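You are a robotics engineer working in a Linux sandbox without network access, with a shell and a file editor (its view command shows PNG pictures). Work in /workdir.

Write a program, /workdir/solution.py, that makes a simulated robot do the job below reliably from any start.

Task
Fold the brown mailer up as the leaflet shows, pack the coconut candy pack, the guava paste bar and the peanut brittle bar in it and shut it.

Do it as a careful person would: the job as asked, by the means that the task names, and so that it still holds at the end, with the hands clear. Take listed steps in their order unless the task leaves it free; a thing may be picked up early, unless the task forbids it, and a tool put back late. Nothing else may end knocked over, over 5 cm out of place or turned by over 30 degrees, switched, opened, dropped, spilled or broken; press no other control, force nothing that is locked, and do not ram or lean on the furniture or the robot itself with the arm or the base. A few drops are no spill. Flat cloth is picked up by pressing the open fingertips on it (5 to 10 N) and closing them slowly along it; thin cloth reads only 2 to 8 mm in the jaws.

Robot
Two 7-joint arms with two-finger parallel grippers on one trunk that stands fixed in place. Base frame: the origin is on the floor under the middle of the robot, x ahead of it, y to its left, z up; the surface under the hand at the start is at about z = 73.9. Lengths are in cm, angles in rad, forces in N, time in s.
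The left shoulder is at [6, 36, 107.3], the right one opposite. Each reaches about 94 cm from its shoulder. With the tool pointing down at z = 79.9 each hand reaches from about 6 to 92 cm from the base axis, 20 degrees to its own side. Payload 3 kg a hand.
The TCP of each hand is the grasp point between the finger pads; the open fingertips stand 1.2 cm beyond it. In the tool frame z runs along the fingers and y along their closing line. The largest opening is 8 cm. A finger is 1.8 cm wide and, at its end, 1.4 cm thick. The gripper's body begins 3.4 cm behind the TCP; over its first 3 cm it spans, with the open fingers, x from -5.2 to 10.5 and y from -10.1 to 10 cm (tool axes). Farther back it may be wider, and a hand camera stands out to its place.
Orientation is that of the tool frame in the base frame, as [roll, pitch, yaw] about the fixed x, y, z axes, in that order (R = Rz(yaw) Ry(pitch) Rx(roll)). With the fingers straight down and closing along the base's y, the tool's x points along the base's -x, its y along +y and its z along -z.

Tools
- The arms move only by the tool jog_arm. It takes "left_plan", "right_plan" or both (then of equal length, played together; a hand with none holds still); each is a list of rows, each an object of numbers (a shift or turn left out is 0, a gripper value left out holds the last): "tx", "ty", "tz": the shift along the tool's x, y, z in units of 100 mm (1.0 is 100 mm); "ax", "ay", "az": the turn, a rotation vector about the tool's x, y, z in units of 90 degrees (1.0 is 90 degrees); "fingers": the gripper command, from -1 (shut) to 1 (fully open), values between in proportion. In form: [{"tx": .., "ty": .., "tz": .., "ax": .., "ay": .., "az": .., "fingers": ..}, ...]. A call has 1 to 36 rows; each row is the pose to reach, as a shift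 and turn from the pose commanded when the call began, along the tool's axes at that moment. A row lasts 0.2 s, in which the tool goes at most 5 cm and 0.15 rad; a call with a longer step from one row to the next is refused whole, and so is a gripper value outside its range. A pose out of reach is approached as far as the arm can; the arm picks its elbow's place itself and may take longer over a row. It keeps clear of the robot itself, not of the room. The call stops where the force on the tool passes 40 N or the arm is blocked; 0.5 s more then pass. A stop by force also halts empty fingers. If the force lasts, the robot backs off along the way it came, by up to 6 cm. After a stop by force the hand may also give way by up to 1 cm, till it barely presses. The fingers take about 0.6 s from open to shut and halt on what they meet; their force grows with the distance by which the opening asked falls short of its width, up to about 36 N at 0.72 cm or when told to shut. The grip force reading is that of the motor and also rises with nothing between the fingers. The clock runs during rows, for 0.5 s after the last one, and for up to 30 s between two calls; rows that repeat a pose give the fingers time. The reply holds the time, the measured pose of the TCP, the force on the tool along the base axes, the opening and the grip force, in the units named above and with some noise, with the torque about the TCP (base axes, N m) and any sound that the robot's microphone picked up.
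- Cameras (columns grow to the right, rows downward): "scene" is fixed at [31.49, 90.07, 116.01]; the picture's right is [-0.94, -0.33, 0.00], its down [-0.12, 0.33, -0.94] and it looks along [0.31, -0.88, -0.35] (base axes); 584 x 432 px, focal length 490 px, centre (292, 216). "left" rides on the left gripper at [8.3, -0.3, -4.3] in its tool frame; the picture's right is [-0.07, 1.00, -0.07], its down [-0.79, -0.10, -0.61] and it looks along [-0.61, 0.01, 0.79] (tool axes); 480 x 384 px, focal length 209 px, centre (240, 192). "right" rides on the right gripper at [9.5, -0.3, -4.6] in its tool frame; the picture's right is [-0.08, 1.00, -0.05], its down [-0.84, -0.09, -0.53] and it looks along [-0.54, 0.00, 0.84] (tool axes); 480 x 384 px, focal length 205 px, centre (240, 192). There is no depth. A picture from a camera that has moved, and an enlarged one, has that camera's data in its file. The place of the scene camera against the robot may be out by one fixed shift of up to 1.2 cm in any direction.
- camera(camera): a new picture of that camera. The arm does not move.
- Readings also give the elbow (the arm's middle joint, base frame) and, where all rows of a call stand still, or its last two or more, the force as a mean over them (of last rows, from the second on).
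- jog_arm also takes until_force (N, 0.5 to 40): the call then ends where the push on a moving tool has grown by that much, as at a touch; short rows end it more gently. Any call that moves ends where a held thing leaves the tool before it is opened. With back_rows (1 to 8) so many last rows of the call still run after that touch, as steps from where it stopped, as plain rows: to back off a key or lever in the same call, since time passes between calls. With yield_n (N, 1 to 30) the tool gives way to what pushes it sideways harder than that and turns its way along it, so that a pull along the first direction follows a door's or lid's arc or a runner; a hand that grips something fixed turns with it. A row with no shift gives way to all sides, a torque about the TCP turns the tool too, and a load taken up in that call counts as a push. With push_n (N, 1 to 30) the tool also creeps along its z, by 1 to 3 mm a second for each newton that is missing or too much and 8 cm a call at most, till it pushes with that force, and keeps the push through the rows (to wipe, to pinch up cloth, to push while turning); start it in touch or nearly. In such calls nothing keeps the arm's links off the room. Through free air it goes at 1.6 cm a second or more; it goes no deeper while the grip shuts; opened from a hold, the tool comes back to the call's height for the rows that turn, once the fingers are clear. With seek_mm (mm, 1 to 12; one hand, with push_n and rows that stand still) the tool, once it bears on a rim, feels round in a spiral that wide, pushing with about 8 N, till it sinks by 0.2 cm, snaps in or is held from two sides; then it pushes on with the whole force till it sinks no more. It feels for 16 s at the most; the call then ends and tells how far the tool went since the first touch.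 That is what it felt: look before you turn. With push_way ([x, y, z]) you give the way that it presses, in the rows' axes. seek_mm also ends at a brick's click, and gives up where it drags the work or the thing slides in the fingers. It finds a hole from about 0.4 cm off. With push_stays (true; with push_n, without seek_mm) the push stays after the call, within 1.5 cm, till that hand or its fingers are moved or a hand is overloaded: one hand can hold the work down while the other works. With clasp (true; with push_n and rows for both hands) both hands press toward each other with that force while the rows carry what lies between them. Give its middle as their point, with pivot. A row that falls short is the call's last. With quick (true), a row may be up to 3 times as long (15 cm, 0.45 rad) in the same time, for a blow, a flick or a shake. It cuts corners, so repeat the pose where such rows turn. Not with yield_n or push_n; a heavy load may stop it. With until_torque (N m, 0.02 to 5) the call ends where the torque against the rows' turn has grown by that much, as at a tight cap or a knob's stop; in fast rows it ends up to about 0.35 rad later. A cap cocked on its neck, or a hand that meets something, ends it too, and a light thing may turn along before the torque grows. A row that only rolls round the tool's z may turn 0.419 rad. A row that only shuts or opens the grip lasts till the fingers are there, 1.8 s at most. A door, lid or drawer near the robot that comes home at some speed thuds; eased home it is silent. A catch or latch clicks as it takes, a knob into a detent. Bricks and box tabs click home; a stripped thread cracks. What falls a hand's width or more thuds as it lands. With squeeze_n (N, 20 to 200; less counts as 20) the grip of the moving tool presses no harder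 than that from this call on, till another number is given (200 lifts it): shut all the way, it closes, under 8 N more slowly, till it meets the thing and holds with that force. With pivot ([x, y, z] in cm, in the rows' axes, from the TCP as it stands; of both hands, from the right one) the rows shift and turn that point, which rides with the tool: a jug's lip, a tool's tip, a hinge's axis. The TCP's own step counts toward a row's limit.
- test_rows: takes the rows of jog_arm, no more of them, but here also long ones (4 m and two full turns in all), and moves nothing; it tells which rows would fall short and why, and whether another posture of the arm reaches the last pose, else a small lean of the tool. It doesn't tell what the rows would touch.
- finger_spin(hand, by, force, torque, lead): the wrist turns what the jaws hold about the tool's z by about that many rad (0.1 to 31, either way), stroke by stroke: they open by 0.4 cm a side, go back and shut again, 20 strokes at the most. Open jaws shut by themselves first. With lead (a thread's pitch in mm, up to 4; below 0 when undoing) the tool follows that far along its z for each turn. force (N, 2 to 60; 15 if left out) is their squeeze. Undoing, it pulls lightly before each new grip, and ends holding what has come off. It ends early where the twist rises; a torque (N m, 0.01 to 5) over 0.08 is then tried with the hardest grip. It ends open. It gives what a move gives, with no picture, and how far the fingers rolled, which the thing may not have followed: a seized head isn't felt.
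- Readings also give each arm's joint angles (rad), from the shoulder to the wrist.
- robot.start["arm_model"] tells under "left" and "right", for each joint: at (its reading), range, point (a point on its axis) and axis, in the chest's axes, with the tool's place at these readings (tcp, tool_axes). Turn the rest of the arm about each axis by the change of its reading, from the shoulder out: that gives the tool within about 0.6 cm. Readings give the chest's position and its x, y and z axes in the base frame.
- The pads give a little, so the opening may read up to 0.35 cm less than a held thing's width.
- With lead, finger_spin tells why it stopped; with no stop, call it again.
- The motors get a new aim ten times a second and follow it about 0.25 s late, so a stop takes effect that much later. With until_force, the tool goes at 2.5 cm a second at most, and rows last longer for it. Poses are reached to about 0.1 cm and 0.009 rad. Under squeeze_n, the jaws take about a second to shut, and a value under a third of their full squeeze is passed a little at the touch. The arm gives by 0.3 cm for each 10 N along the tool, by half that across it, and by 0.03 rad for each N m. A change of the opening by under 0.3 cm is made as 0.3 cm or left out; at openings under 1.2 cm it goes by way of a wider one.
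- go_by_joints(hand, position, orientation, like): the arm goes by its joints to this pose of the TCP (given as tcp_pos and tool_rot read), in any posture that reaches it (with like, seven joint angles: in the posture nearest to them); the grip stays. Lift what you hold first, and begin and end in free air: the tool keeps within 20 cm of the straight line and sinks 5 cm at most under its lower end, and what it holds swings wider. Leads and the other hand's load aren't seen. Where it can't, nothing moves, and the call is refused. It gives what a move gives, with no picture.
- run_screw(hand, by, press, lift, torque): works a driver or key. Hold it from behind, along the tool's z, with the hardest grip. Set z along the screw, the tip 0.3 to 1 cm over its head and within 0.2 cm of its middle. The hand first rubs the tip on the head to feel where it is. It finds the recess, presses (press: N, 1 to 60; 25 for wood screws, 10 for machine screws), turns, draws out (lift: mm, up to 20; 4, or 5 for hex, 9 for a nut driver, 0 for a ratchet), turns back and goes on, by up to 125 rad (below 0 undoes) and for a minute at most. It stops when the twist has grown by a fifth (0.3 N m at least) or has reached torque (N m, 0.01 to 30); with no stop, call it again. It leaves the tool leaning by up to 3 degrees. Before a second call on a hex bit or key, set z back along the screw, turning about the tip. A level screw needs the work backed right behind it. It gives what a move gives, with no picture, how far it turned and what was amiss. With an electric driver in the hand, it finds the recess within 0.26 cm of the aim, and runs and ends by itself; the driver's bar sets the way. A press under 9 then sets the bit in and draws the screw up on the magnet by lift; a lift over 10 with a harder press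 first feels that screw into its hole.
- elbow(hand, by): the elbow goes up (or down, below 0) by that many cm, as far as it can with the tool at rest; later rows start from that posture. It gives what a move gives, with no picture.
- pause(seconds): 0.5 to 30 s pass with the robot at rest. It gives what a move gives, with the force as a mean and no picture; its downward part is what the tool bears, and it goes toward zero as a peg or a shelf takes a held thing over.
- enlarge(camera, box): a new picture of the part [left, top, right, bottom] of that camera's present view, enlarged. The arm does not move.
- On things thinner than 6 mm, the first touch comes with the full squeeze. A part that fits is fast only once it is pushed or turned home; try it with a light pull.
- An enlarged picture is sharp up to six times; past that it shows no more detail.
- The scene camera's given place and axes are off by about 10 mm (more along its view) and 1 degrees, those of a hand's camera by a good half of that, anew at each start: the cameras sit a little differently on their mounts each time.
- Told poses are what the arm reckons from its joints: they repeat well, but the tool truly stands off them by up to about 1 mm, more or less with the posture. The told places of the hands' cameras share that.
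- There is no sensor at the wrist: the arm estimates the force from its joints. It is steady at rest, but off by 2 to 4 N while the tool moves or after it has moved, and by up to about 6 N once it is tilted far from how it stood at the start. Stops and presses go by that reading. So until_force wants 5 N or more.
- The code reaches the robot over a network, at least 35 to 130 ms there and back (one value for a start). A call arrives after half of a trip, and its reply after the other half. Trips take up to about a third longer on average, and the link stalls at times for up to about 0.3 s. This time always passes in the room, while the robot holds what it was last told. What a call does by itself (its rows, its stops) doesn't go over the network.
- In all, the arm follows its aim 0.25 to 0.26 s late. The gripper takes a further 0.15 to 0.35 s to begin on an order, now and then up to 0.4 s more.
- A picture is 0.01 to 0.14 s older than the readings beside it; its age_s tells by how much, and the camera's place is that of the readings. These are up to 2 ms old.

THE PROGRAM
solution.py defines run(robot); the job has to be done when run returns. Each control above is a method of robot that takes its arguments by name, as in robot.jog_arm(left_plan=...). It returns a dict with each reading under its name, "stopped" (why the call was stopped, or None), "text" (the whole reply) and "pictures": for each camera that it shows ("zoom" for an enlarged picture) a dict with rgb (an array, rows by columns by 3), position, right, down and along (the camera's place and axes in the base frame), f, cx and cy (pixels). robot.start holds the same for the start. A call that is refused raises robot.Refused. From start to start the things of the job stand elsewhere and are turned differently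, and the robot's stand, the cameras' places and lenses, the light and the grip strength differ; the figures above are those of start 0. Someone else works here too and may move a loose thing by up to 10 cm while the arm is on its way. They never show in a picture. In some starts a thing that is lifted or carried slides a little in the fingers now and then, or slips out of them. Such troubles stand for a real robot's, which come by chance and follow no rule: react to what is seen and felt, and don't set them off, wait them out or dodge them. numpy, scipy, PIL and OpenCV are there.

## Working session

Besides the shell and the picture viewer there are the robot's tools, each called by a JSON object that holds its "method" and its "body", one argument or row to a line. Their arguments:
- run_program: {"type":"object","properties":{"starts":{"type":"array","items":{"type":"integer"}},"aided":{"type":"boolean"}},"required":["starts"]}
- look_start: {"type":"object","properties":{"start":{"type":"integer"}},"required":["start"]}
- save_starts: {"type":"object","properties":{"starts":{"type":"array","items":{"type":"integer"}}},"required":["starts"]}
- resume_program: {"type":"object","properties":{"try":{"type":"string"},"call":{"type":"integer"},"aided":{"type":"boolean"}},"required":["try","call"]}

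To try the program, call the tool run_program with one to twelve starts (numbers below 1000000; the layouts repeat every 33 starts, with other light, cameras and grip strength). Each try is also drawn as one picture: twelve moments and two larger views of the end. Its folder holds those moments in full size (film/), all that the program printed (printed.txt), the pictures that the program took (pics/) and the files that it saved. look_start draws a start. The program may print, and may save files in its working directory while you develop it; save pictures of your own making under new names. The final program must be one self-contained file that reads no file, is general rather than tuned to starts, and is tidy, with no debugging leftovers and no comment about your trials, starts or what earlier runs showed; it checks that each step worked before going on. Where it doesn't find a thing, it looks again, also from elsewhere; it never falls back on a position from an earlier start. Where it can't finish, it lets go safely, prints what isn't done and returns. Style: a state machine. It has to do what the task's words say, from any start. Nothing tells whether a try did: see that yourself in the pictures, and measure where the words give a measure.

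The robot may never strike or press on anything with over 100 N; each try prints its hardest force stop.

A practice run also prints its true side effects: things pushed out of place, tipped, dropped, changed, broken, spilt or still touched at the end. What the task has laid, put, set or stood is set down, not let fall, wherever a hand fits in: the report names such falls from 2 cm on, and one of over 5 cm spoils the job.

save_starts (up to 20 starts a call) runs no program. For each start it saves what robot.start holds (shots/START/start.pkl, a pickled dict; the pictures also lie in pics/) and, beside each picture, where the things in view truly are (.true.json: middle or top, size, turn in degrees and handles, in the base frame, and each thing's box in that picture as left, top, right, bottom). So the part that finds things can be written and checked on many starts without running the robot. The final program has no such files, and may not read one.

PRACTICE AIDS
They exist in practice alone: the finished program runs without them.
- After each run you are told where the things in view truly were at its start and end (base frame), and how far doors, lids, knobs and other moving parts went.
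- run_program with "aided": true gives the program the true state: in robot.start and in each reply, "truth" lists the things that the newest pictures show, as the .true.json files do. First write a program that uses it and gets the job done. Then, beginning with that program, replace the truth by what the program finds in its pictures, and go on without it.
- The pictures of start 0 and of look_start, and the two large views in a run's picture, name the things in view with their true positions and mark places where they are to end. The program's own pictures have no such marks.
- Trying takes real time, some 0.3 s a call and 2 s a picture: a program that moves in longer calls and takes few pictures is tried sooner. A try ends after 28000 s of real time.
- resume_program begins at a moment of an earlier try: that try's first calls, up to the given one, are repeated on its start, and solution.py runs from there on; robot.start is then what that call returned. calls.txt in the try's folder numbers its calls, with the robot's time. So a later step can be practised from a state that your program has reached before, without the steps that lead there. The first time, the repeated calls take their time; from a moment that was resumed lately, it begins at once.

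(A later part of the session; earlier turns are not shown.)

```bash
cd /workdir && cat src/e_plan.py && cat dev/hooks.py && cat dev/build.py && cat tmp/t10.py
```

```text
# ---------------------------------------------------------------- planning

WALL = 7.45
FRONT_CREASE, BACK_CREASE = -5.65, 5.65
GRIP_X = 7.5
OVERHANG = 2.9
CORNER_PAIRS = [dict(zip(hands, np.multiply([(-14.75, -5.8), opposite], [sign, 1])))
                for opposite in ((14.75, 5.8), (8.6, 23.4)) for sign in (-1, 1) for hands in (HANDS, HANDS[::-1])]
BLANK_RIM = at_height(np.concatenate([panel.slab.rim[::3] for panel in PANELS.values()]), 0)


def zone(half):
    return Slab(half + [(-x, y) for x, y in half[::-1]], spacing=2)


LOW_ZONE = zone([(15, -13), (36, -7), (36, 2), (29, 14), (17, 22), (17, 31)])
BLANK_ZONE = zone([(40, -8), (40, 12), (12, 26), (8, 32)])
TRAY_ZONE = zone([(45, -8), (45, 18), (25, 22), (12, 24)])


class Table:
    """The table's near edge, its outline and the room between the tall things on it."""

    def __init__(self, views, mailer, sweets):
        self.z = mailer["z"]
        self.slope, self.offset = find_table_edge(views, self.z)
        things = [mailer_shape(mailer), *map(sweet_shape, sweets.values())]
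        flat = bare_table(views, self.z) | (Grid.away_from(Grid.drawn(footprint(sum(things, [])))) < 1.5)
        flat &= self.depth(Grid.POINTS) > 0
        flat = cv2.morphologyEx(flat.astype(np.uint8), cv2.MORPH_CLOSE, np.ones((5, 5))) > 0
        self.inside = Grid.away_from(~flat)
        tall = ~flat & (self.depth(Grid.POINTS) > 22)
        self.room = Grid.away_from(tall) - Grid.away_from(~tall)

    def depth(self, points):
        """How far points lie behind the near edge."""
        return (points[..., 0] - self.slope * points[..., 1] - self.offset) / np.hypot(1, self.slope)

    def crowding(self, points, wanted):
        return max(0, wanted - Grid.least(self.room, points))

    def work_place(self, needed):
        """Where both arms reach well and a zone round the mailer is free."""
        def cost(place):
            frame = frame_of(place)
            feet = self.depth(apply(frame, [(-10, -6, 0), (10, -6, 0), (-24, 2, 0), (24, 2, 0)]))
            strain = sum(max(0, reach_of(hand, apply(frame, [2 * sign, 25, 0])) - 76)
                         + max(0, 28 - reach_of(hand, apply(frame, [15 * sign, -8, 0]))) for hand, sign in SIDE.items())
            return (0.5 * abs(place["x"] - 46) + 0.3 * abs(place["y"] + 2) + 0.3 * abs(place["yaw"] + 90)
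                    + 10 * strain + 15 * max(0, 1.5 - feet.min())
                    + 6 * self.crowding(apply(frame, at_height(needed.rim, 0)), 2))

        return min(({"x": x, "y": y, "z": self.z, "yaw": yaw} for x in range(38, 54)
                    for y in range(-24, 13, 2) for yaw in range(-102, -77, 4)), key=cost)

    def edge_place(self, work):
        """Where the front wall juts over the edge so that a finger gets under it, and whose finger."""
        options = []
        for hand, y, yaw in itertools.product(HANDS, range(-26, 27, 2), range(-106, -73, 4)):
            point = np.array([self.slope * y + self.offset, y, self.z])
            frame = pose(point, rot(Z, yaw)) @ pose([-GRIP_X * SIDE[hand], WALL - FRONT_CREASE - OVERHANG, 0])
            feet = self.depth(apply(frame, [(-10, -6, 0), (10, -6, 0)]))
            own_side = max(-SIDE[hand] * y, GRIP_X - SIDE[hand] * work["y"])
            cost = (0.3 * np.hypot(frame[0, 3] - work["x"], frame[1, 3] - work["y"]) + 0.2 * abs(yaw - work["yaw"])
                    + 4 * max(0, 2.5 - feet.min()) + 4 * max(0, 37 - reach_of(hand, point)) + 2 * max(0, own_side - 9)
                    + 6 * self.crowding(apply(frame, BLANK_RIM), 2.5))
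            options.append((cost, hand, {"x": frame[0, 3], "y": frame[1, 3], "z": self.z, "yaw": yaw}))
        return min(options, key=lambda option: option[0])[1:]

    def slide_path(self, start, goal):
        """Places of the blank from start to goal that keep it on the table and off other things."""
        def cost(path):
            frames = [frame_of(place) for place in path]
            rims = [apply(frame, BLANK_RIM) for frame in frames]
            strains = [min(overreach(frame, pair) for pair in CORNER_PAIRS) for frame in frames]
            return (len(path) + 5 * sum(self.crowding(rim, 2.5) ** 2 for rim in rims)
                    + sum(max(0, strain + 3) ** 2 for strain in strains)
                    + 0.1 * sum(max(0, -4 - self.depth(rim).min()) for rim in rims)
                    + 5 * sum(max(0, 8 - self.depth(apply(frame, 4.4 * Y))) for frame in frames))

        paths = [places_between(start, goal)]
        middle = places_between(start, goal, 2)[1]
        for x, y in itertools.product(range(-12, 13, 6), range(-18, 19, 6)):
            via = {"x": middle["x"] + x, "y": middle["y"] + y}
            for stops in ([{**middle, **via}], [{**start, **via}, {**goal, **via}]):
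                stops = [start, *stops, goal]
                paths.append([start] + [p for a, b in zip(stops, stops[1:]) for p in places_between(a, b)[1:]])
        return min(paths, key=cost)

    def stroke(self, path):
        """The pair of inner corners by which two fingertips take the blank farthest along a path.

        Gives the number of places reached and, for each hand, its corner and its yaw.
        """
        options = []
        for pair in CORNER_PAIRS:
            frames = list(itertools.takewhile(lambda frame: overreach(frame, pair) < 0, map(frame_of, path)))
            counts, eases, yaws = zip(*(max((*self.rate_grip(hand, frames, corner, yaw), yaw) for yaw in (0, 90, 180, 270))
                                        for hand, corner in pair.items()))
            lopsided = np.linalg.norm(sum(pair.values()))
            options.append((min(counts), sum(eases) - lopsided, dict(zip(pair, zip(pair.values(), yaws)))))
        count, _, grips = max(options, key=lambda option: option[:2])
        return count, grips

    def rate_grip(self, hand, frames, corner, yaw):
        """For how many places a fingertip can stay in its corner, and how easily."""
        strains, grip = [], corner_tool(corner, yaw, 0, 0)
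        for frame in frames:
            tool = frame @ grip
            twist, crowding = abs(twist_of(hand, tool)), self.crowding(apply(tool, HAND_OUTLINE), 4)
            if twist > 145 or crowding > 4:
                break
            strains.append(twist / 30 + crowding + SIDE[hand] * (tool[1, 3] - frame[1, 3]) / 4)
        return len(strains), -max(strains, default=0)

    def sweet_grip(self, hand, sweet, others, shift=0.0):
        """The frame in which to take a sweet (x toward the camera), and the room for the fingers."""
        away = Grid.away_from(Grid.drawn(footprint(sum(map(sweet_shape, others), []))))
        options = []
        for flip in (0, 180):
            frame = frame_of(sweet) @ pose([0, 0, 0], rot(Z, flip)) @ pose([shift, 0, 0])
            tool = frame @ tool_at([0, 0, 0], facing(90))
            fingers = min(1.0, Grid.least(away, apply(frame, at_height(rectangle(-1, 1, -5.7, 5.7), 0))))
            twist = abs(twist_of(hand, tool))
            cost = twist / 90 + 50 * (twist > 150) + self.crowding(apply(tool, HAND_OUTLINE), 3) - 3 * fingers
            options.append((cost, frame, fingers))
        return min(options, key=lambda option: option[0])[1:]

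    def parking_place(self, hand, sweet, others, needed):
        """The nearest free spot for a sweet outside the room that is needed."""
        away = Grid.away_from(Grid.drawn(footprint(sum(map(sweet_shape, others), []))))
        reach = reach_of(hand, Grid.POINTS)
        margins = [Grid.away_from(needed) - 8, self.inside - 7, away - 10, (self.room - 13) / 2,
                   reach - NEAR_REACH - 6, FAR_REACH - 6 - reach]
        way = np.linalg.norm(Grid.POINTS - [sweet["x"], sweet["y"]], axis=-1)
        score = np.minimum(np.min(margins, 0), 0) - 0.02 * way
        return Grid.POINTS[np.unravel_index(score.argmax(), score.shape)]


def places_between(a, b, count=None):
    change = {"x": b["x"] - a["x"], "y": b["y"] - a["y"], "yaw": wrapped(b["yaw"] - a["yaw"])}
    count = count or 1 + int(np.hypot(np.hypot(change["x"], change["y"]) / 2, change["yaw"] / 5))
    return [{**a, **{key: a[key] + change[key] * i / count for key in change}} for i in range(count + 1)]


def corner_tool(corner, yaw, gap, z):
    """Shut fingertips in an inner corner of the flat blank."""
    half = (FINGER_HALF_WIDTH, FINGER_THICKNESS) if yaw % 180 else (FINGER_THICKNESS, FINGER_HALF_WIDTH)
    return tool_at([*corner + np.sign(corner) * np.add(half, 0.15 + gap), z], facing(yaw))


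def overreach(frame, pair):
    """By how much fingertips in these corners are too near, too far or across each other."""
    tips = {hand: apply(frame, [*corner + 1.3 * np.sign(corner), 0]) for hand, corner in pair.items()}
    reaches = [reach_of(hand, tip) for hand, tip in tips.items()]
    return max(NEAR_REACH - min(reaches), max(reaches) - FAR_REACH, 3 + (tips["right"][1] - tips["left"][1]) / 2)




# ======== DEV HOOKS
import pickle, builtins, sys, traceback, base64, zlib, time
np.set_printoptions(precision=2,suppress=True,linewidth=220)
_log=open('log.txt','w');_det=open('detail.txt','w')
def LOG(*a): builtins.print(*a,file=_log,flush=True);builtins.print(*a,file=_det,flush=True)
def print(*a): builtins.print(*a);':' not in a[0][:16] and LOG('PRINT',*a)
def _tru(r): return {t['name'].replace('brown mailer ',''):t for t in r.get('truth') or []}
_REF={'front wall':(0,-5.65),'back wall':(0,5.65),'left outer wall':(-9.82,0),'right outer wall':(9.82,0)}
_FLAT={'left inner wall':(-18.02,0),'right inner wall':(18.02,0),'left wall top':(-17.33,0),'right wall top':(17.33,0),'lid':(0,13.15)}
def _fitbox(T):
    m=T['brown mailer'];a=[(0,0)];b=[m['centre'][:2]]
    for n,p in {**_REF,**_FLAT}.items():
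        if n in T and (n in _REF or abs(T[n]['pivot'][2]-m['centre'][2])<.25): a.append(p);b.append(T[n]['pivot'][:2])
    a=np.array(a,float);b=np.array(b);A0=a-a.mean(0);B0=b-b.mean(0)
    t=np.degrees(np.arctan2((A0[:,0]*B0[:,1]-A0[:,1]*B0[:,0]).sum(),(A0*B0).sum())) if len(a)>2 else m['yaw']
    t=m['yaw']+np.clip(wrapped(t-m['yaw']),-.5,.5);c=b.mean(0)-rot(Z,t)[:2,:2]@a.mean(0)
    return dict(x=c[0],y=c[1],z=m['centre'][2]-.15,yaw=t)
def _ab(n): return ''.join(w[0] for w in n.split()).upper() if n!='lid' else 'lid'
def _err(J,T,m=None):
    m=m or J.mailer
    if 'brown mailer' not in T or not m: return ''
    t=_fitbox(T);D=np.linalg.inv(frame_of(m))@frame_of(t)
    return f"[{D[0,3]:.2f} {D[1,3]:.2f} {D[2,3]:.1f} {wrapped(t['yaw']-m['yaw']):.1f}{' t%d'%T['brown mailer']['tilt'] if T['brown mailer']['tilt'] else ''}]"
def _skeleton(model,r,h):
    m=model[h];q=np.array(r[h+'_joint angles'])-m['at'];T=np.eye(4);P=[]
    for i in range(7):
        P.append(apply(T,m['point'][i]));a=np.array(m['axis'][i]);T=T@hinge(np.array(m['point'][i]),a/np.linalg.norm(a),np.degrees(q[i]))
    tcp=apply(T,m['tcp']);P.append(tcp+(P[-1]-tcp)*1.0)
    z=(tcp-P[6])/np.linalg.norm(tcp-P[6]);P=[P[0],P[2],P[3],P[4],tcp-20.7*z,tcp-7*z]
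    return np.array(P)+r['chest position']
def _gap(model,r):
    S=[np.concatenate([np.linspace(a,b,12) for a,b in zip(P,P[1:])]) for P in (_skeleton(model,r,h) for h in HANDS)]
    D=np.linalg.norm(S[0][:,None]-S[1],axis=-1);i,j=np.unravel_index(D.argmin(),D.shape);return D.min(),f'{i/12:.1f}/{j/12:.1f}'
_MODEL={'left': {'at': [0.35151, -0.10856, 0.08831, 2.22128, 0.01065, 1.02887, 0.43389], 'axis': [[0.0, 0.0, -1.0], [0.3442, 0.9389, 0.0], [0.1018, -0.0373, -0.9941], [0.4251, 0.9051, 0.0096], [-0.7774, 0.3597, 0.516], [0.4202, 0.9075, 0.0004], [0.0001, -0.0004, 1.0]], 'point': [[6.0, 36.0, 0.0], [6.0, 36.0, 0.0], [2.78, 37.18, 31.41], [10.2, 33.68, 32.3], [43.88, 18.0, 19.56], [43.88, 18.0, 19.56], [51.86, 14.31, 8.85]], 'tcp': [51.86, 14.31, -1.15]}, 'right': {'at': [0.03072, -0.18117, 0.00419, 2.43299, 0.0007, 0.88977, 0.03403], 'axis': [[0.0, 0.0, 1.0], [-0.0307, 0.9995, 0.0], [-0.18, -0.0055, 0.9836], [-0.0348, 0.9994, -0.0008], [0.7764, 0.0266, -0.6297], [-0.0343, 0.9994, -0.0002], [-0.0002, -0.0002, -1.0]], 'point': [[6.0, -36.0, 0.0], [6.0, -36.0, 0.0], [0.31, -36.17, 31.08], [8.42, -35.89, 32.57], [43.43, -34.68, 14.8], [43.43, -34.68, 14.8], [52.22, -34.38, 4.1]], 'tcp': [52.22, -34.39, -5.9]}}
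class _Spy:
    def __init__(s,robot,n=0): s._r=robot;s.n=n;s.J=None;s.T={};s.seen={};s.seen2={};s.start=robot.start;s.Refused=robot.Refused;s.t=0;s.fm={};s.rd=open('readings.pkl','wb')
    def changes(s,seen,th=1.2):
        ch=[]
        for n,t in sorted(s.T.items()):
            if 'now' in t and abs(t['now']-seen.get(n,0))>th: ch.append(f"{_ab(n)}={t['now']:.0f}");seen[n]=t['now']
            if n in SWEETS and seen is s.seen2 and np.abs(np.subtract([*t['centre'],t.get('tilt',0)/10],seen.get(n,0))).max()>.25: ch.append(f"{n[:3]}={t['centre']}t{t.get('tilt','')}".replace(' ',''));seen[n]=[*t['centre'],t.get('tilt',0)/10]
        return ' '.join(ch)
    def __getattr__(s,name):
        def call(**k):
            f=sys._getframe(1)
            while isinstance(f.f_locals.get('self'),Arms): f=f.f_back
            s.n+=1
            r=getattr(s._r,name)(**k);s.T=_tru(r);s.t=r.get('t',s.t);J=s.J
            if J is None or 'left_tcp_pos' not in r: return r
            B=frame_of(J.mailer) if J.mailer else np.eye(4);I=np.linalg.inv(B);o=[]
            for h in HANDS:
                T=pose(r[h+'_tcp_pos'],Rotation.from_euler('xyz',r[h+'_tool_rot']).as_matrix());F=B[:3,:3].T@r[h+'_ft_force']
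                if np.linalg.norm(F)>max(14,s.fm.get(f.f_code.co_name,0)): s.fm[f.f_code.co_name]=round(np.linalg.norm(F))
                o.append(f"{h[0].upper()}{apply(I@T,TIP*Z).round(1)}F{F.round().astype(int)}w{r[h+'_width']}" if h+'_plan' in k else f"{h[0]}F{F.round().astype(int)}")
            g=_gap(_MODEL,r);o.append(f"g{g[0]:.0f}@{g[1]} q3:{r['left_joint angles'][2]:.1f},{r['right_joint angles'][2]:.1f}");pickle.dump((s.n,f.f_code.co_name,{k:v for k,v in r.items() if k.startswith(('left_','right_','chest p'))},J.mailer),s.rd);s.rd.flush()
            if g[0]<s.fm.get('gap',(17,))[0]: s.fm['gap']=(round(float(g[0]),1),s.n)
            ex={k:v for k,v in r.items() if k not in('text','truth','pictures','t','stops so far') and v and not k.startswith(('left_','right_','chest','stopped in')) and 'joints allow' not in k}
            builtins.print(s.n,f.f_code.co_name,*o,s.changes(s.seen2),_err(J,s.T),file=_det,flush=True)
            if ex: LOG('   !',s.n,f.f_code.co_name,str(ex)[:200])
            return r
        return call
def run(robot):
    S=_Spy(robot,_RESUME[0] if _RESUME else 0)
    if 'left_tcp_pos' not in S.start: S.start=S.pause(seconds=.5)
    J=S.J=Job(S);shots=open('shots.pkl','wb')
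    if _RESUME:
        d=pickle.loads(zlib.decompress(base64.b85decode(_RESUME[1])));J.arms.aim=d.pop('aim');J.arms.held=d.pop('held');first=d.pop('state');tb=d.pop('table');J.__dict__.update(d)
        if tb: J.table=Table.__new__(Table);J.table.__dict__.update({k:v.astype('f') if isinstance(v,np.ndarray) else v for k,v in tb.items()})
    def wrap_state(name):
        fn=getattr(J,name)
        def state():
            LOG(f"{name} #{S.n} t{S.t:.0f}",S.changes(S.seen),_err(J,S.T),S.fm or '');S.fm={}
            d={k:v for k,v in J.__dict__.items() if k not in('robot','arms','survey_views','table','last_look','pending') and not callable(v)}
            d.update(pending=J.pending and J.pending.__name__,held=J.arms.held,aim=J.arms.aim,state=name,table=J.table and {k:(np.clip(v,-30,30)*4).round().astype('f2')/4 if isinstance(v,np.ndarray) else v for k,v in J.table.__dict__.items()})
            pickle.dump(d,open(f'state{S.n}.pkl','wb'))
            if name==_STOP: return None
            try: return fn()
            except (Trouble,robot.Refused):
                tb=traceback.extract_tb(sys.exc_info()[2]);LOG('   TROUBLE',S.n,'>'.join(t.name for t in tb[1:5]),str(sys.exc_info()[1])[:250],S.changes(S.seen));raise
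        state.__name__=name;state.__doc__=fn.__doc__;setattr(J,name,state)
    for name in _STATES: wrap_state(name)
    if J.pending: J.pending=getattr(J,J.pending)
    if _RESUME and first!='survey':
        sv=J.survey
        def once(): J.survey=sv;return getattr(J,first)
        once.__name__='survey';J.survey=once
    view=J.view
    def view2(hand):
        v=view(hand);pickle.dump(dict(n=S.n,hand=hand,picture={**v.picture,'fingers':[(f,__import__('types').SimpleNamespace(**vars(s))) for f,s in v.picture['fingers']]},tone=v.tone,mount=J.mounts[hand],mailer=dict(J.mailer),sweets=copy.deepcopy(J.sweets),truth=S.T,fn=[f.name for f in traceback.extract_stack()[-6:-1]],tools={h:J.arms.measured(h) for h in HANDS},widths={h:J.arms.opening(h) for h in HANDS}),shots);shots.flush();return v
    J.view=view2
    bs=View.bare_share
    def bs2(v,s): r=bs(v,s);r>.005 and LOG('BARE',S.n,round(float(r),3));return r
    View.bare_share=bs2
    global fit_outline
    fo=fit_outline
    def fit2(shape,guess,doubt,views,*a,**k):
        f=fo(shape,guess,doubt,views,*a,**k)
        if shape is mailer_shape and (S.n!=S.__dict__.get('lastfit') or f.share<.45):
            S.lastfit=S.n
            h=views[0].hand;g=distance(J.arms.aim[h],J.arms.measured(h))
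            LOG(f'   fit#{S.n}{h[0]} {f.matched} {f.share:.2f}',_err(J,S.T,guess),'->',_err(J,S.T,f.state) or np.array([f.state[k]-guess[k] for k in ('x','y','yaw')]),*[f"{k[0]+' '+k.split(' ',1)[1] if ' ' in k else k}={f.state[k]:.0f}" for k in doubt if k in PANELS],'|',S.changes(S.seen),f'off{g[0]:.2f},{g[1]:.3f}' if g[0]>.08 or g[1]>.004 else '')
        return f
    fit_outline=fit2
    t0=time.time()
    try: J.run()
    except Exception: LOG(''.join(traceback.format_exc().splitlines(True)[-7:])[:700])
    if J.work: LOG('work',*[np.array([p[k] for k in('x','y','yaw')]) for p in (J.work,J.edge)],J.first)
    LOG(f'END #{S.n} t{S.t:.0f} real{time.time()-t0:.0f}',S.changes(S.seen),S.fm or '')
# usage: build.py [final] [stop=STATE] [resume=RUN:CALL]
import sys,glob,re,zlib,base64
a=dict((x.split('=')+[1])[:2] for x in sys.argv[1:])
src=''.join(open(f).read() for f in sorted(glob.glob('/workdir/src/?_*.py')))
if 'final' not in a:
    job=src[src.index('class Job'):]
    names=[n for n in re.findall(r'    def (\w+)\(self\):',job) if re.search(r'self\.'+n+r'\b(?!\()',job)]
    res=None
    if 'resume' in a:
        r,n=a['resume'].split(':');import pickle;d=pickle.load(open(f'/workdir/runs/{r}/state{n}.pkl','rb'));exec(open('/workdir/tmp/patch.py').read() if 'patch' in a else '');res=(int(n),base64.b85encode(zlib.compress(pickle.dumps(d))))
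    src+=open('/workdir/dev/hooks.py').read()+f'\n_STATES={names!r}\n_STOP={a.get("stop")!r}\n_RESUME={res!r}\n'
    if 'extra' in a: src+=open(a['extra']).read()
compile(src,'s','exec');open('/workdir/solution.py','w').write(src)
import glob,pickle
exec(''.join(open(f).read() for f in sorted(glob.glob('/workdir/src/?_*.py'))))
L=pickle.load(open('dev/layouts.pkl','rb'))
def side_room(frame,sweet,others):
    outlines=[np.float32(c) for c in footprint(sum(map(sweet_shape,others),[]))]
    sides=apply(frame,at_height(rectangle(-1.2,1.2,-sweet['width']/2,sweet['width']/2),0))
    return min(-cv2.pointPolygonTest(o,tuple(p[:2]),True) for o in outlines for p in sides)
print(L[0]['S'])
for k,l in L.items():
    S=l['S'];o=[]
    for n,s in S.items():
        r=[side_room(frame_of(s)@pose([x,0,0]),s,[t for m,t in S.items() if m!=n]) for x in (-1.8,0,1.8)]
        if min(r)<5:o.append((n[:3],np.round(r,1)))
    if o:print(k,o)
```

```bash
cd /workdir && sed -n 520,960p src/f_job.py
```

```text
    def lift_front(self):
        """Lifts the jutting front wall from below and stands it up."""
        hand, other = self.first, OTHER[self.first]
        self.rise()
        self.go_overhead(STATIONS[1])
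        self.track([self.view(each) for each in HANDS])
        opening, press = 7.9, facing(90, 24)
        jut = -self.table.depth(apply(frame_of(self.mailer), [GRIP_X * SIDE[hand], FRONT_CREASE - WALL, 0]))
        if jut < OVERHANG - 0.9 or not self.lies_at(self.edge):
            raise Trouble("the mailer does not lie at the table's edge")
        start = self.under_front(hand, 0, 14, opening, 1.3, gap=1.2)
        self.arms.move({hand: self.arms.route(hand, raised(start, 6)),
                        other: self.arms.route(other, self.at(other, [6, 4, 8], press))}, opening, step=4.5)
        self.press_flat(other, [3, 4], press, opening)
        self.arms.go(hand, [start] + [self.under_front(hand, angle, nod, opening, depth) for angle, nod, depth in (
            (0, 14, 1.3), (6, 21, 1.7), (12, 26, 1.95), (24, 33, 2.5))], step=0.8)
        for angle, opening, depth in ((33, 6, 2.9), (41, 4.2, 3.2), (48, 2.6, 3.4)):
            self.arms.go(hand, self.under_front(hand, angle, 35, opening, depth), opening, step=0.2)
        self.arms.go(hand, self.on_front(hand, 55, 4.1))
        self.pinch(hand, "front wall", other)
        self.arms.go(other, self.at(other, [10, 4, 10], press))
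        self.stand_front_up(hand)
        return self.draw_to_work

    def draw_to_work(self):
        """Brings the mailer to where both arms have room for it."""
        other = OTHER[self.holder]
        self.draw_to(self.work, other)
        self.set_down()
        self.look(other)
        if not self.arms.pinches(self.holder) or not self.lies_at(self.work):
            raise Trouble("the mailer has not come along")
        return self.fold_back

    def fold_back(self):
        """Holds the lid down and swings the base over it, which creases the back wall."""
        hand, other = self.holder, OTHER[self.holder]
        self.look(other, "back")
        if self.mailer["back"] > 48:
            return self.move_on
        axes, corner = facing(180, 12, -15), (FINGER_HALF_WIDTH, FINGER_THICKNESS, 0)
        height = 18 * np.tan(np.radians(self.mailer["back"]))
        self.arms.go(other, [self.at(other, [12, 14, 7 + height], facing(135))]
                     + [self.at(other, [8, 20, z], axes, corner) for z in (4 + height, 1.2, -0.4)], 0,
                     step=[3, 3, 0.7, 0.25])
        with contextlib.suppress(Trouble):
            self.arms.go(hand, [self.carried(angle) for angle in SWING[4:]])
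        if not self.arms.pinches(hand):
            raise Trouble("the front wall has slipped out of the fingers")
        self.arms.wait(5)
        self.mailer["back"] = 60
        self.lower_base(80)
        self.arms.go(other, [raised(self.arms.aim[other], 4), self.at(other, [19, 16, 12], facing(150)),
                             self.at(other, [30, 12, 20], facing(120)), self.at(other, [32, 3, 24], facing(90))])
        self.lower_base()
        self.look(other, "back")
        self.expect("back", 48, 100)
        return self.move_on

    def move_on(self):
        """With the lid off the table, the mailer can stand where the arms reach better."""
        self.work, self.pending = self.tray_place, self.crease_back
        return self.resume

    def crease_back(self):
        """Bends the back wall far over the base, so that it springs back to upright."""
        hand, other = self.holder, OTHER[self.holder]
        self.look(other, "back")
        self.arms.go(other, self.at(other, [22, 0, 14], facing(90, 15)), 6)
        self.press_flat(other, [22, 0], facing(90, 15), 6)
        self.let_go(hand, 8)
        self.mailer["front"] = 48
        self.arms.go(hand, [self.at(hand, point, facing(90)) for point in ([GRIP_X, -8, 5], [GRIP_X, -8, 11], [18, -3, 19])],
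                     step=[0.8, 3, 3])

        def behind(angle, length=6.7):
            c, s = cos_sin(angle)
            point = [2, BACK_CREASE + length * c + CARD / 2 * s, CARD / 2 + length * s - CARD / 2 * c]
            return self.at(hand, point, facing(180, nod=-np.interp(angle, [125, 145], [12, 0])), BLIND_SIDE)

        over, rest = [(105, 22.5), (118, 22), (129, 21), (130, 15), (130, 8)], min(self.mailer["back"], 75)
        self.arms.go(hand, [self.at(hand, [21, 10, 28], facing(140)), behind(rest, 29.5),
                            behind(rest - 5, 27), behind(rest - 4, 23)], 0)
        self.arms.go(hand, [behind(*place) for place in [(75, 22.5), (90, 22.5), *over, (130, 6.7)]], step=1.2)
        self.arms.go(hand, [behind(angle) for angle in range(139, 164, 6)], step=0.15)
        self.arms.wait(5 + 5 * self.failures["crease_back"])
        self.mailer.update({"back": 93, "left back ear": -37, "right back ear": -37})
        self.arms.go(hand, [behind(150), behind(135)] + [behind(*place) for place in [*over[::-1], (85, 23)]], step=1.5)
        self.arms.go(hand, [behind(85, 29), self.at(hand, [20, 3, 29], facing(120))])
        self.look(hand, "back", "front")
        self.expect("back", 85, 110)
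        self.finish("back wall")
        self.first, self.pending = hand, self.fold_ears
        return self.take_front

    def take_front(self):
        """Takes hold of the front wall where it has sprung back to."""
        hand, other = self.first, OTHER[self.first]
        self.look(hand, *(() if self.formed() else ("back", "front")), "lid")
        if self.mailer["front"] > 75:
            self.pinch_rim(hand)
            return self.resume
        start = self.under_front(hand, 30, 30, 5.4, gap=1)
        self.arms.approach(hand, [self.at(hand, [GRIP_X, -9, 13], facing(90)), raised(start, 5), start], 5.4)
        self.arms.go(hand, self.on_front(hand, 55), step=1)
        self.pinch(hand, "front wall", other)
        self.arms.go(other, self.at(other, [24, -4, 14], facing(60)), 4)
        self.stand_front_up(hand)
        self.set_down()
        self.free(hand)
        return self.resume

    def resume(self):
        """Draws the held mailer back to the work place if it has strayed."""
        if not self.lies_at(self.work):
            self.draw_to(self.work, OTHER[self.holder])
        return self.pending

    def fold_ears(self):
        """Folds the two ears of one side square to their walls."""
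        hand = self.hand_for("ears")
        front, back = f"{hand} front ear", f"{hand} back ear"
        self.look(hand, "back", front, back)
        for ear, fold in ((front, self.fold_front_ear), (back, self.fold_back_ear)):
            if self.mailer[ear] < 77:
                fold(hand, 5 + 5 * self.failures["fold_ears"])
                self.mailer[ear] = 87
        self.look(hand, "back", front, back)
        self.expect(front, 77, 125)
        self.expect(back, 77, 125)
        self.finish(f"{hand} ears")
        return self.fold_wall if f"{OTHER[hand]} ears" in self.done else self.fold_ears

    def fold_front_ear(self, hand, seconds):
        """Sweeps the ear round with the shut fingers, far enough to spring back square."""
        def beside(angle, z=5.1, gap=0.0):
            c, s = cos_sin(angle)
            across, along = np.abs(cos_sin(angle + 25))
            gap += CARD / 2 + FINGER_HALF_WIDTH * across + FINGER_THICKNESS * along
            return self.at(hand, [9.49 + 3.3 * c + gap * s, FRONT_CREASE + 3.3 * s - gap * c, z], facing(-25))

        self.arms.approach(hand, [beside(0, 9, 1.2), beside(0, gap=1.2)], 0)
        self.arms.go(hand, [beside(angle) for angle in range(0, 151, 10)])
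        self.arms.wait(seconds)
        self.arms.go(hand, [beside(angle) for angle in range(135, 59, -15)] + [beside(60, 12)])

    def fold_back_ear(self, hand, seconds):
        """Pushes the ear in from the side and squeezes it against the back wall."""
        opening, axes = 4.6, facing(-90, 75, 15)

        def pushing(angle, length, z):
            c, s = cos_sin(angle)
            point = [9.69 + length * c + CARD / 2 * s, BACK_CREASE - length * s + CARD / 2 * c, z]
            return self.at(hand, point, axes, (0, -opening / 2 - 1.4 * (angle <= 90), 0))

        def astride(x, width):
            return self.at(hand, [x, 6.15, 5.6], axes, (0, width / 2, 0))

        self.arms.go(hand, [self.at(hand, [24, 0, 14], facing(-25)), self.at(hand, [24, 5, 10], facing(-60, 35)),
                            self.at(hand, [20, 14, 7], axes), self.at(hand, [16, 14, 5], axes)], opening)
        self.arms.go(hand, [pushing(*place) for place in ((-60, 5.3, 4), (-42, 4.3, 4), (-20, 4, 4), (0, 3.8, 4),
                                                          (25, 4.4, 4), (45, 4.6, 4.2))], step=1.2)
        self.arms.go(hand, [pushing(*place) for place in ((60, 4.5, 4.6), (75, 4.3, 5.0), (90, 4.1, 5.2), (105, 2.6, 5.4),
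                                                          (120, 2.6, 5.4), (135, 2.7, 5.3))]
                     + [astride(6.7, opening)], step=0.6)
        for width in (3.4, 2.2):
            self.arms.go(hand, astride(6.7, width), width, step=0.2)
        self.arms.wait(seconds)
        self.arms.go(hand, astride(6.7, 3.4), 3.4, step=0.2)
        self.arms.go(hand, [astride(9, 3.4), astride(16, 3.4), self.at(hand, [22, 2, 8], axes),
                            self.at(hand, [24, -3, 15], facing(-25))], step=[0.8, 1.5, 2, 3])

    def fold_wall(self):
        """Rolls one side wall over its ears and locks it in the base."""
        hand = self.hand_for("wall")
        wall = f"{hand} wall"
        self.look(hand, "back", wall)
        if f"{wall} creased" in self.done and self.mailer[wall] > 38:
            self.bring_wall_back(hand, self.mailer[wall])
        else:
            self.raise_wall(hand)
        self.roll_wall(hand)
        self.seat_wall(hand)
        self.mailer = {**folded(self.mailer, wall, 90), f"{hand} front ear": 90, f"{hand} back ear": 90}
        self.look(hand, "back", wall)
        self.expect(wall, 80, 100)
        self.mailer = {**folded(self.mailer, wall, 90), "front": 90}
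        self.finish(wall)
        return self.tip_lid_back if f"{OTHER[hand]} wall" in self.done else self.fold_wall

    def raise_wall(self, hand):
        """Tips the mailer so that a fingertip gets under the side wall, and leads the wall up and over."""
        def tipped(angle):
            return self.swung(raised(self.hold, 0.2), angle)

        def under(x, z):
            return self.at(hand, [x, -3.6, z], facing(-90, 45), CAMERA_SIDE)

        def over(x, z, lean):
            return self.at(hand, [x, -1, z], facing(0, lean, -4), (0, FINGER_THICKNESS, 0))

        self.arms.approach(hand, [self.at(hand, [24, -3, 15], facing(-25)), under(27, 9), under(27, 4), under(27, 1.8)], 0)
        self.arms.go(self.holder, [tipped(angle) for angle in (5, 12, 19, 26)], step=1)
        self.arms.go(hand, under(23.5, 1.8), step=1)
        self.arms.move({self.holder: [tipped(angle) for angle in (19, 12, 5, 2)] + [self.hold],
                        hand: [under(23.3, 3.2), under(23.1, 3.7), under(22.9, 4.2), under(22.8, 4.5)]},
                       step=[1, 1, 1, 1, 0.15])
        self.arms.go(hand, [under(21, 7.5), under(18.8, 9.8)] + [over(*place) for place in (
            (18, 10, 50), (14, 10.4, 50), (9.8, 10.6, 45), (7.2, 10.2, 25), (5.2, 8.8, 5))], step=1)
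        for width in (2, 4, 5.6):
            self.arms.go(hand, self.on_wall(hand, 5.6 + width, 8.6, width), width)

    def bring_wall_back(self, hand, rest):
        """Stands up a side wall that has sprung half open again."""
        def astride(angle, length=6.5, gap=1.3):
            c, s = cos_sin(angle)
            return self.on_wall(hand, 9.82 + length * c + gap * s, length * s - gap * c, 6.6, min(45, 105 - angle), -5)

        self.arms.approach(hand, [self.at(hand, [20, -2, 17], facing(0)), astride(rest, 12), astride(rest)], 6.6)
        self.arms.go(hand, [astride(angle, gap=0.4) for angle in np.linspace(rest, 90, 6)], step=0.8)

    def roll_wall(self, hand):
        """Squeezes the inner wall against the outer one, then rocks and bears down till its tabs click."""
        self.arms.go(hand, [self.on_wall(hand, x, z, 5.6) for x, z in ((10.8, 6.8), (10.3, 5), (10.3, 3.8))], step=0.6)
        for width in (4, 2.8, 2, 1.4):
            self.arms.go(hand, self.on_wall(hand, 10, 3.8, max(width, 1.9), -3), width)
        self.done.add(f"{hand} wall creased")
        clicks = self.arms.clicks
        self.arms.set_jaws(hand, 0)
        for z in (3.8, 3.3, 3, 2.8):
            if self.arms.clicks < clicks + 2:
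                with contextlib.suppress(Trouble):
                    self.arms.go(hand, [self.on_wall(hand, 9.97, z, 1, lean) for lean in (12, -4, 0)], step=0.2, turn=0.03)
        thickness = self.arms.opening(hand)
        self.arms.set_jaws(hand, 3)
        if not 0.7 < thickness < 1.2:
            raise Trouble(f"the {hand} side wall did not close round its ears")

    def seat_wall(self, hand):
        """Presses the wall's top home with the palm."""
        self.arms.go(hand, [self.at(hand, [9.5, -1, z], facing(0)) for z in (3.8, 2.3)], step=0.15)
        self.arms.wait(1)
        self.arms.go(hand, [self.at(hand, [9.5, -1, 10], facing(0)), self.at(hand, [13, -4, 15], facing(10))])

    # -- states: packing and shutting

    def tip_lid_back(self):
        """Bends the lid back out of the way by its tuck flap, creasing the flap as well."""
        hand = OTHER[self.holder]
        self.look(hand, "back", "lid")
        start = max(0, self.mailer["lid"] / -88)

        def on_tuck(share, length=5):
            return self.at(hand, [4, 0, length], facing(90), on=tuck_frame(-88 * share, 108 * share))

        self.arms.approach(hand, [self.at(hand, [14, -3, 29], facing(70)), on_tuck(start, 9), on_tuck(start)])
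        self.pinch(hand, "tuck flap")
        self.arms.go(hand, [on_tuck(share, 5.1) for share in np.linspace(start, 1, 13)], step=1)
        self.arms.wait(4)
        self.arms.go(hand, [on_tuck(share, 5.1) for share in (0.85, 0.7, 0.56)], step=1.5)
        self.let_go(hand, 5)
        self.arms.go(hand, on_tuck(0.56, 11))
        self.mailer.update(back=90, lid=-50, tuck=60)
        self.look(hand, "lid")
        self.expect("lid", -80, -38)
        return self.pack_sweet

    def pack_sweet(self):
        """Lays the next sweet in the tray."""
        name = next(name for name in SWEETS if name not in self.done)
        hand = self.side_of(self.sweets[name])
        self.stand_back()
        self.arms.go(OTHER[hand], self.aside(OTHER[hand]), 8)
        if not in_tray(self.look(hand, "lid"), self.mailer, name):
            self.lay_in(hand, name)
            if not in_tray(self.look(hand, "lid"), self.mailer, name):
                raise Trouble(f"the {name} is not in the tray")
        self.finish(name)
        del self.sweets[name]
        self.pending = self.fold_wing
        return self.pack_sweet if self.sweets else self.take_front

    def lay_in(self, hand, name):
        """The palm meets the rim early, so the lower sweets go in aslant, with one end down."""
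        shift, lean, depth = {COCONUT: (1.8, 12, 3.4), GUAVA: (1.5, 4, 3.4), PEANUT: (1.5, 0, 4.3)}[name]
        self.pick(hand, name, shift, lean)
        self.track([self.view(OTHER[hand])])

        def over(x, y, z, lean=0):
            return self.at(hand, [x, y, z], facing(90, lean))

        x, y, _ = mirrored(hand, np.linalg.inv(frame_of(self.mailer)) @ self.last_grip)[:3, 3]
        if x < 27 and y > 10:
            self.arms.go(hand, pose((27 - x) * SIDE[hand] * frame_of(self.mailer)[:3, 0]) @ self.arms.aim[hand], step=2)
        self.arms.go(hand, self.arms.route(hand, over(27, 0, 4.5, lean))
                     + [over(22, -2, 15.5), over(10, -2, 15.5), over(1, -1, 15.5)], step=2)
        self.track([self.view(OTHER[hand])])
        self.arms.go(hand, [over(1, 0, 13), over(1, 0, 8), over(2.3, 0, depth)], step=[1, 1, 0.5])
        self.release(hand, name)
        self.arms.go(hand, [over(2.3, 0, 9), over(6, -2, 17)], step=[1, 3])

    def fold_wing(self):
        """Swings a wing in by a pinch, then squeezes it against the lid."""
        hand = self.hand_for("wing")
        wing = f"{hand} wing"
        self.look(hand, "lid", wing)
        opening, axes, lid, rest = 5, facing(90, 68), lid_frame(self.mailer["lid"]), self.mailer[wing]

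        def pinching(angle, length=4.6):
            return self.at(hand, [length, 0, 6.2], facing(90, 55), on=lid @ pose(8.7 * X, rot(Z, -angle)))

        def pushing(angle, length):
            c, s = cos_sin(angle)
            point = [9 + length * c + CARD / 2 * s, -length * s + CARD / 2 * c, 6.4]
            return self.at(hand, point, axes, (0, opening / 2 + 1.4 * (angle <= 90), 0), lid)

        def astride(x, width):
            return self.at(hand, [x, 0.4, 6.4], axes, (0, -width / 2, 0), lid)

        self.arms.go(hand, self.at(hand, [22, -1, 17], facing(60)), opening)
        if rest < 45:
            self.arms.approach(hand, [pinching(rest, 9), pinching(rest)])
            self.pinch(hand, "wing")
            self.arms.go(hand, [pinching(angle) for angle in np.linspace(rest, 105, 8)])
            self.arms.wait(3)
            self.arms.go(hand, [pinching(angle) for angle in (90, 75, 60)])
            self.let_go(hand, opening)
        self.arms.go(hand, [pinching(60, 8.5), pushing(50, 11), pushing(35, 9), pushing(35, 5.5)])
        self.arms.go(hand, [pushing(*place) for place in ((50, 5.5), (70, 5.4), (90, 5.1), (105, 3.5), (120, 3.4),
                                                          (135, 3.5))] + [astride(5.6, opening)], step=0.7)
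        for width in (3.6, 2.4, 1.3):
            self.arms.go(hand, astride(5.6, width), width, step=0.2)
        self.arms.wait(5 + 5 * self.failures["fold_wing"])
        self.arms.go(hand, astride(5.6, 3.4), 3.4, step=0.2)
        self.arms.go(hand, [astride(9, 3.4), astride(16, 3.4), self.at(hand, [22, -3, 17], facing(60))],
                     step=[0.8, 2.5, 3])
        self.mailer[wing] = 97
        self.look(hand, "lid", wing)
        self.expect(wing, 86, 130)
        self.finish(wing)
        return self.lower_lid if f"{OTHER[hand]} wing" in self.done else self.fold_wing

    def lower_lid(self):
        """Bends the lid forward till it stays over the tray with its wings inside."""
        hand = self.steady()
        self.look(hand, "lid")

        def behind(lid, nod, length):
            length, back = (11.1, 11.1 - length) if lid <= nod else (length, 0)
            return self.at(hand, apply(lid_frame(lid), [4.5, CARD / 2, length]), facing(180, nod=nod),
                           (-FINGER_HALF_WIDTH, 0, -back))

        self.arms.go(hand, [self.at(hand, [20, 8, 23], facing(120)), self.at(hand, [14, 16, 24], facing(170, nod=-15)),
                            self.at(hand, [4.5, 17, 22], facing(180, nod=-20)),
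                            pose(2 * frame_of(self.mailer)[:3, 1]) @ behind(-50, -20, 9.8)], 4)
        self.arms.go(hand, [behind(*place) for place in (
            (-35, -20, 9.6), (-20, -20, 9.3), (-5, -20, 8.9), (15, -15, 8.4), (35, -10, 7.9), (60, -5, 7.5))], step=0.7)
        self.arms.wait(4 + 4 * self.failures["lower_lid"])
        self.mailer.update(lid=22, tuck=60)
        self.arms.go(hand, [behind(35, -10, 7.6), behind(10, -20, 7.6), self.at(hand, [6, 12, 18], facing(180, nod=-20)),
                            self.at(hand, [19, 10, 22], facing(130))])
        self.look(hand, "lid")
        self.expect("lid", 5, 60)
        return self.tuck_in

    def tuck_in(self):
        """Astride the lid's front crease, squeezes the flap under and leads it down behind the front wall."""
        hand, span = self.steady(), 4.3
        self.look(hand, "lid")
        if self.mailer["lid"] > 45:
            self.raise_lid(hand)

        def on_lid(lid):
            return apply(lid_frame(lid), [1, CARD / 2, LID_LENGTH - span])

        def astride(lid, tuck, above=0):
            on_tuck = apply(tuck_frame(lid, tuck), [1, CARD / 2, span])
            across = on_lid(lid) - on_tuck
            axes = facing(90, nod=np.degrees(np.arctan2(across[2], across[1])))
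            return self.at(hand, on_tuck + across / 2 + 0.18 * Y, axes, (0, 0, above)), np.linalg.norm(across)

        rest = self.mailer["lid"]
        self.arms.approach(hand, [self.at(hand, [12, 0, 25], facing(80, nod=-20)), astride(rest, 62, 4)[0],
                                  astride(rest, 62)[0]], 7.9)
        for share, tuck in ((0.3, 74), (0.45, 87), (0.6, 100), (0.8, 111), (1, 119)):
            self.arms.go(hand, *astride(rest + share * (43 - rest), tuck), step=0.3)
        self.arms.go(hand, [astride(*place)[0] for place in ((48, 119), (53, 119), (57, 117), (61, 115))], step=0.3)
        for lid, nod, width in ((63, 22, 5.8), (68, 15, 6.6), (78, 10, 6.6), (86, 8, 6.6), (92.5, 8, 6.6)):
            self.arms.go(hand, self.at(hand, on_lid(lid), facing(90, nod=nod), (0, -width / 2, 0)), width, step=0.3)
            if lid == 63:
                self.arms.go(self.presser, [self.on_wall_top(12, 10), self.on_wall_top(16, 14)], step=[0.6, 3])
        self.arms.wait(6)
        self.arms.lift(hand, 10)
        self.mailer.update(lid=90, tuck=90)
        self.look(hand, "lid", "tuck")
        self.expect("lid", 76, 100)
        return self.press_home

    def press_home(self):
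        """Presses the lid down once more if it gapes."""
        hand = OTHER[self.presser] if self.presser else self.first
        if lid_gap(self.look(hand), self.mailer) > 0.55:
            self.arms.approach(hand, [self.at(hand, [1, -4, z], facing(90)) for z in (15, 11, 6.9)], 0)
            self.arms.wait(20)
            self.arms.lift(hand, 10)
            if lid_gap(self.look(hand), self.mailer) > 0.55:
                raise Trouble("the lid does not lie flush")
        self.finish("lid")
        return self.get_clear

    def raise_lid(self, hand):
        """Lifts a lid that hangs too low for its flap to clear the front wall."""
        def under(lid, x=6.3, gap=2.0):
            return self.at(hand, apply(tuck_frame(lid, 48), [x, -gap, 4]), facing(90, 68))

        low = self.mailer["lid"]
        self.arms.approach(hand, [under(low, 15, 2.8), under(low, gap=2.8)], 0)
        self.arms.go(hand, [under(lid) for lid in np.linspace(low, 3, 6)], step=0.8)
        self.arms.wait(4)
        self.arms.go(hand, [under(20), under(40), under(40, 15)], step=1.5)
        self.mailer.update(lid=22, tuck=55)
        self.look(hand, "lid")
        self.expect("lid", 0, 45)

    def get_clear(self):
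        self.rise()


def run(robot):
    Job(robot).run()
```

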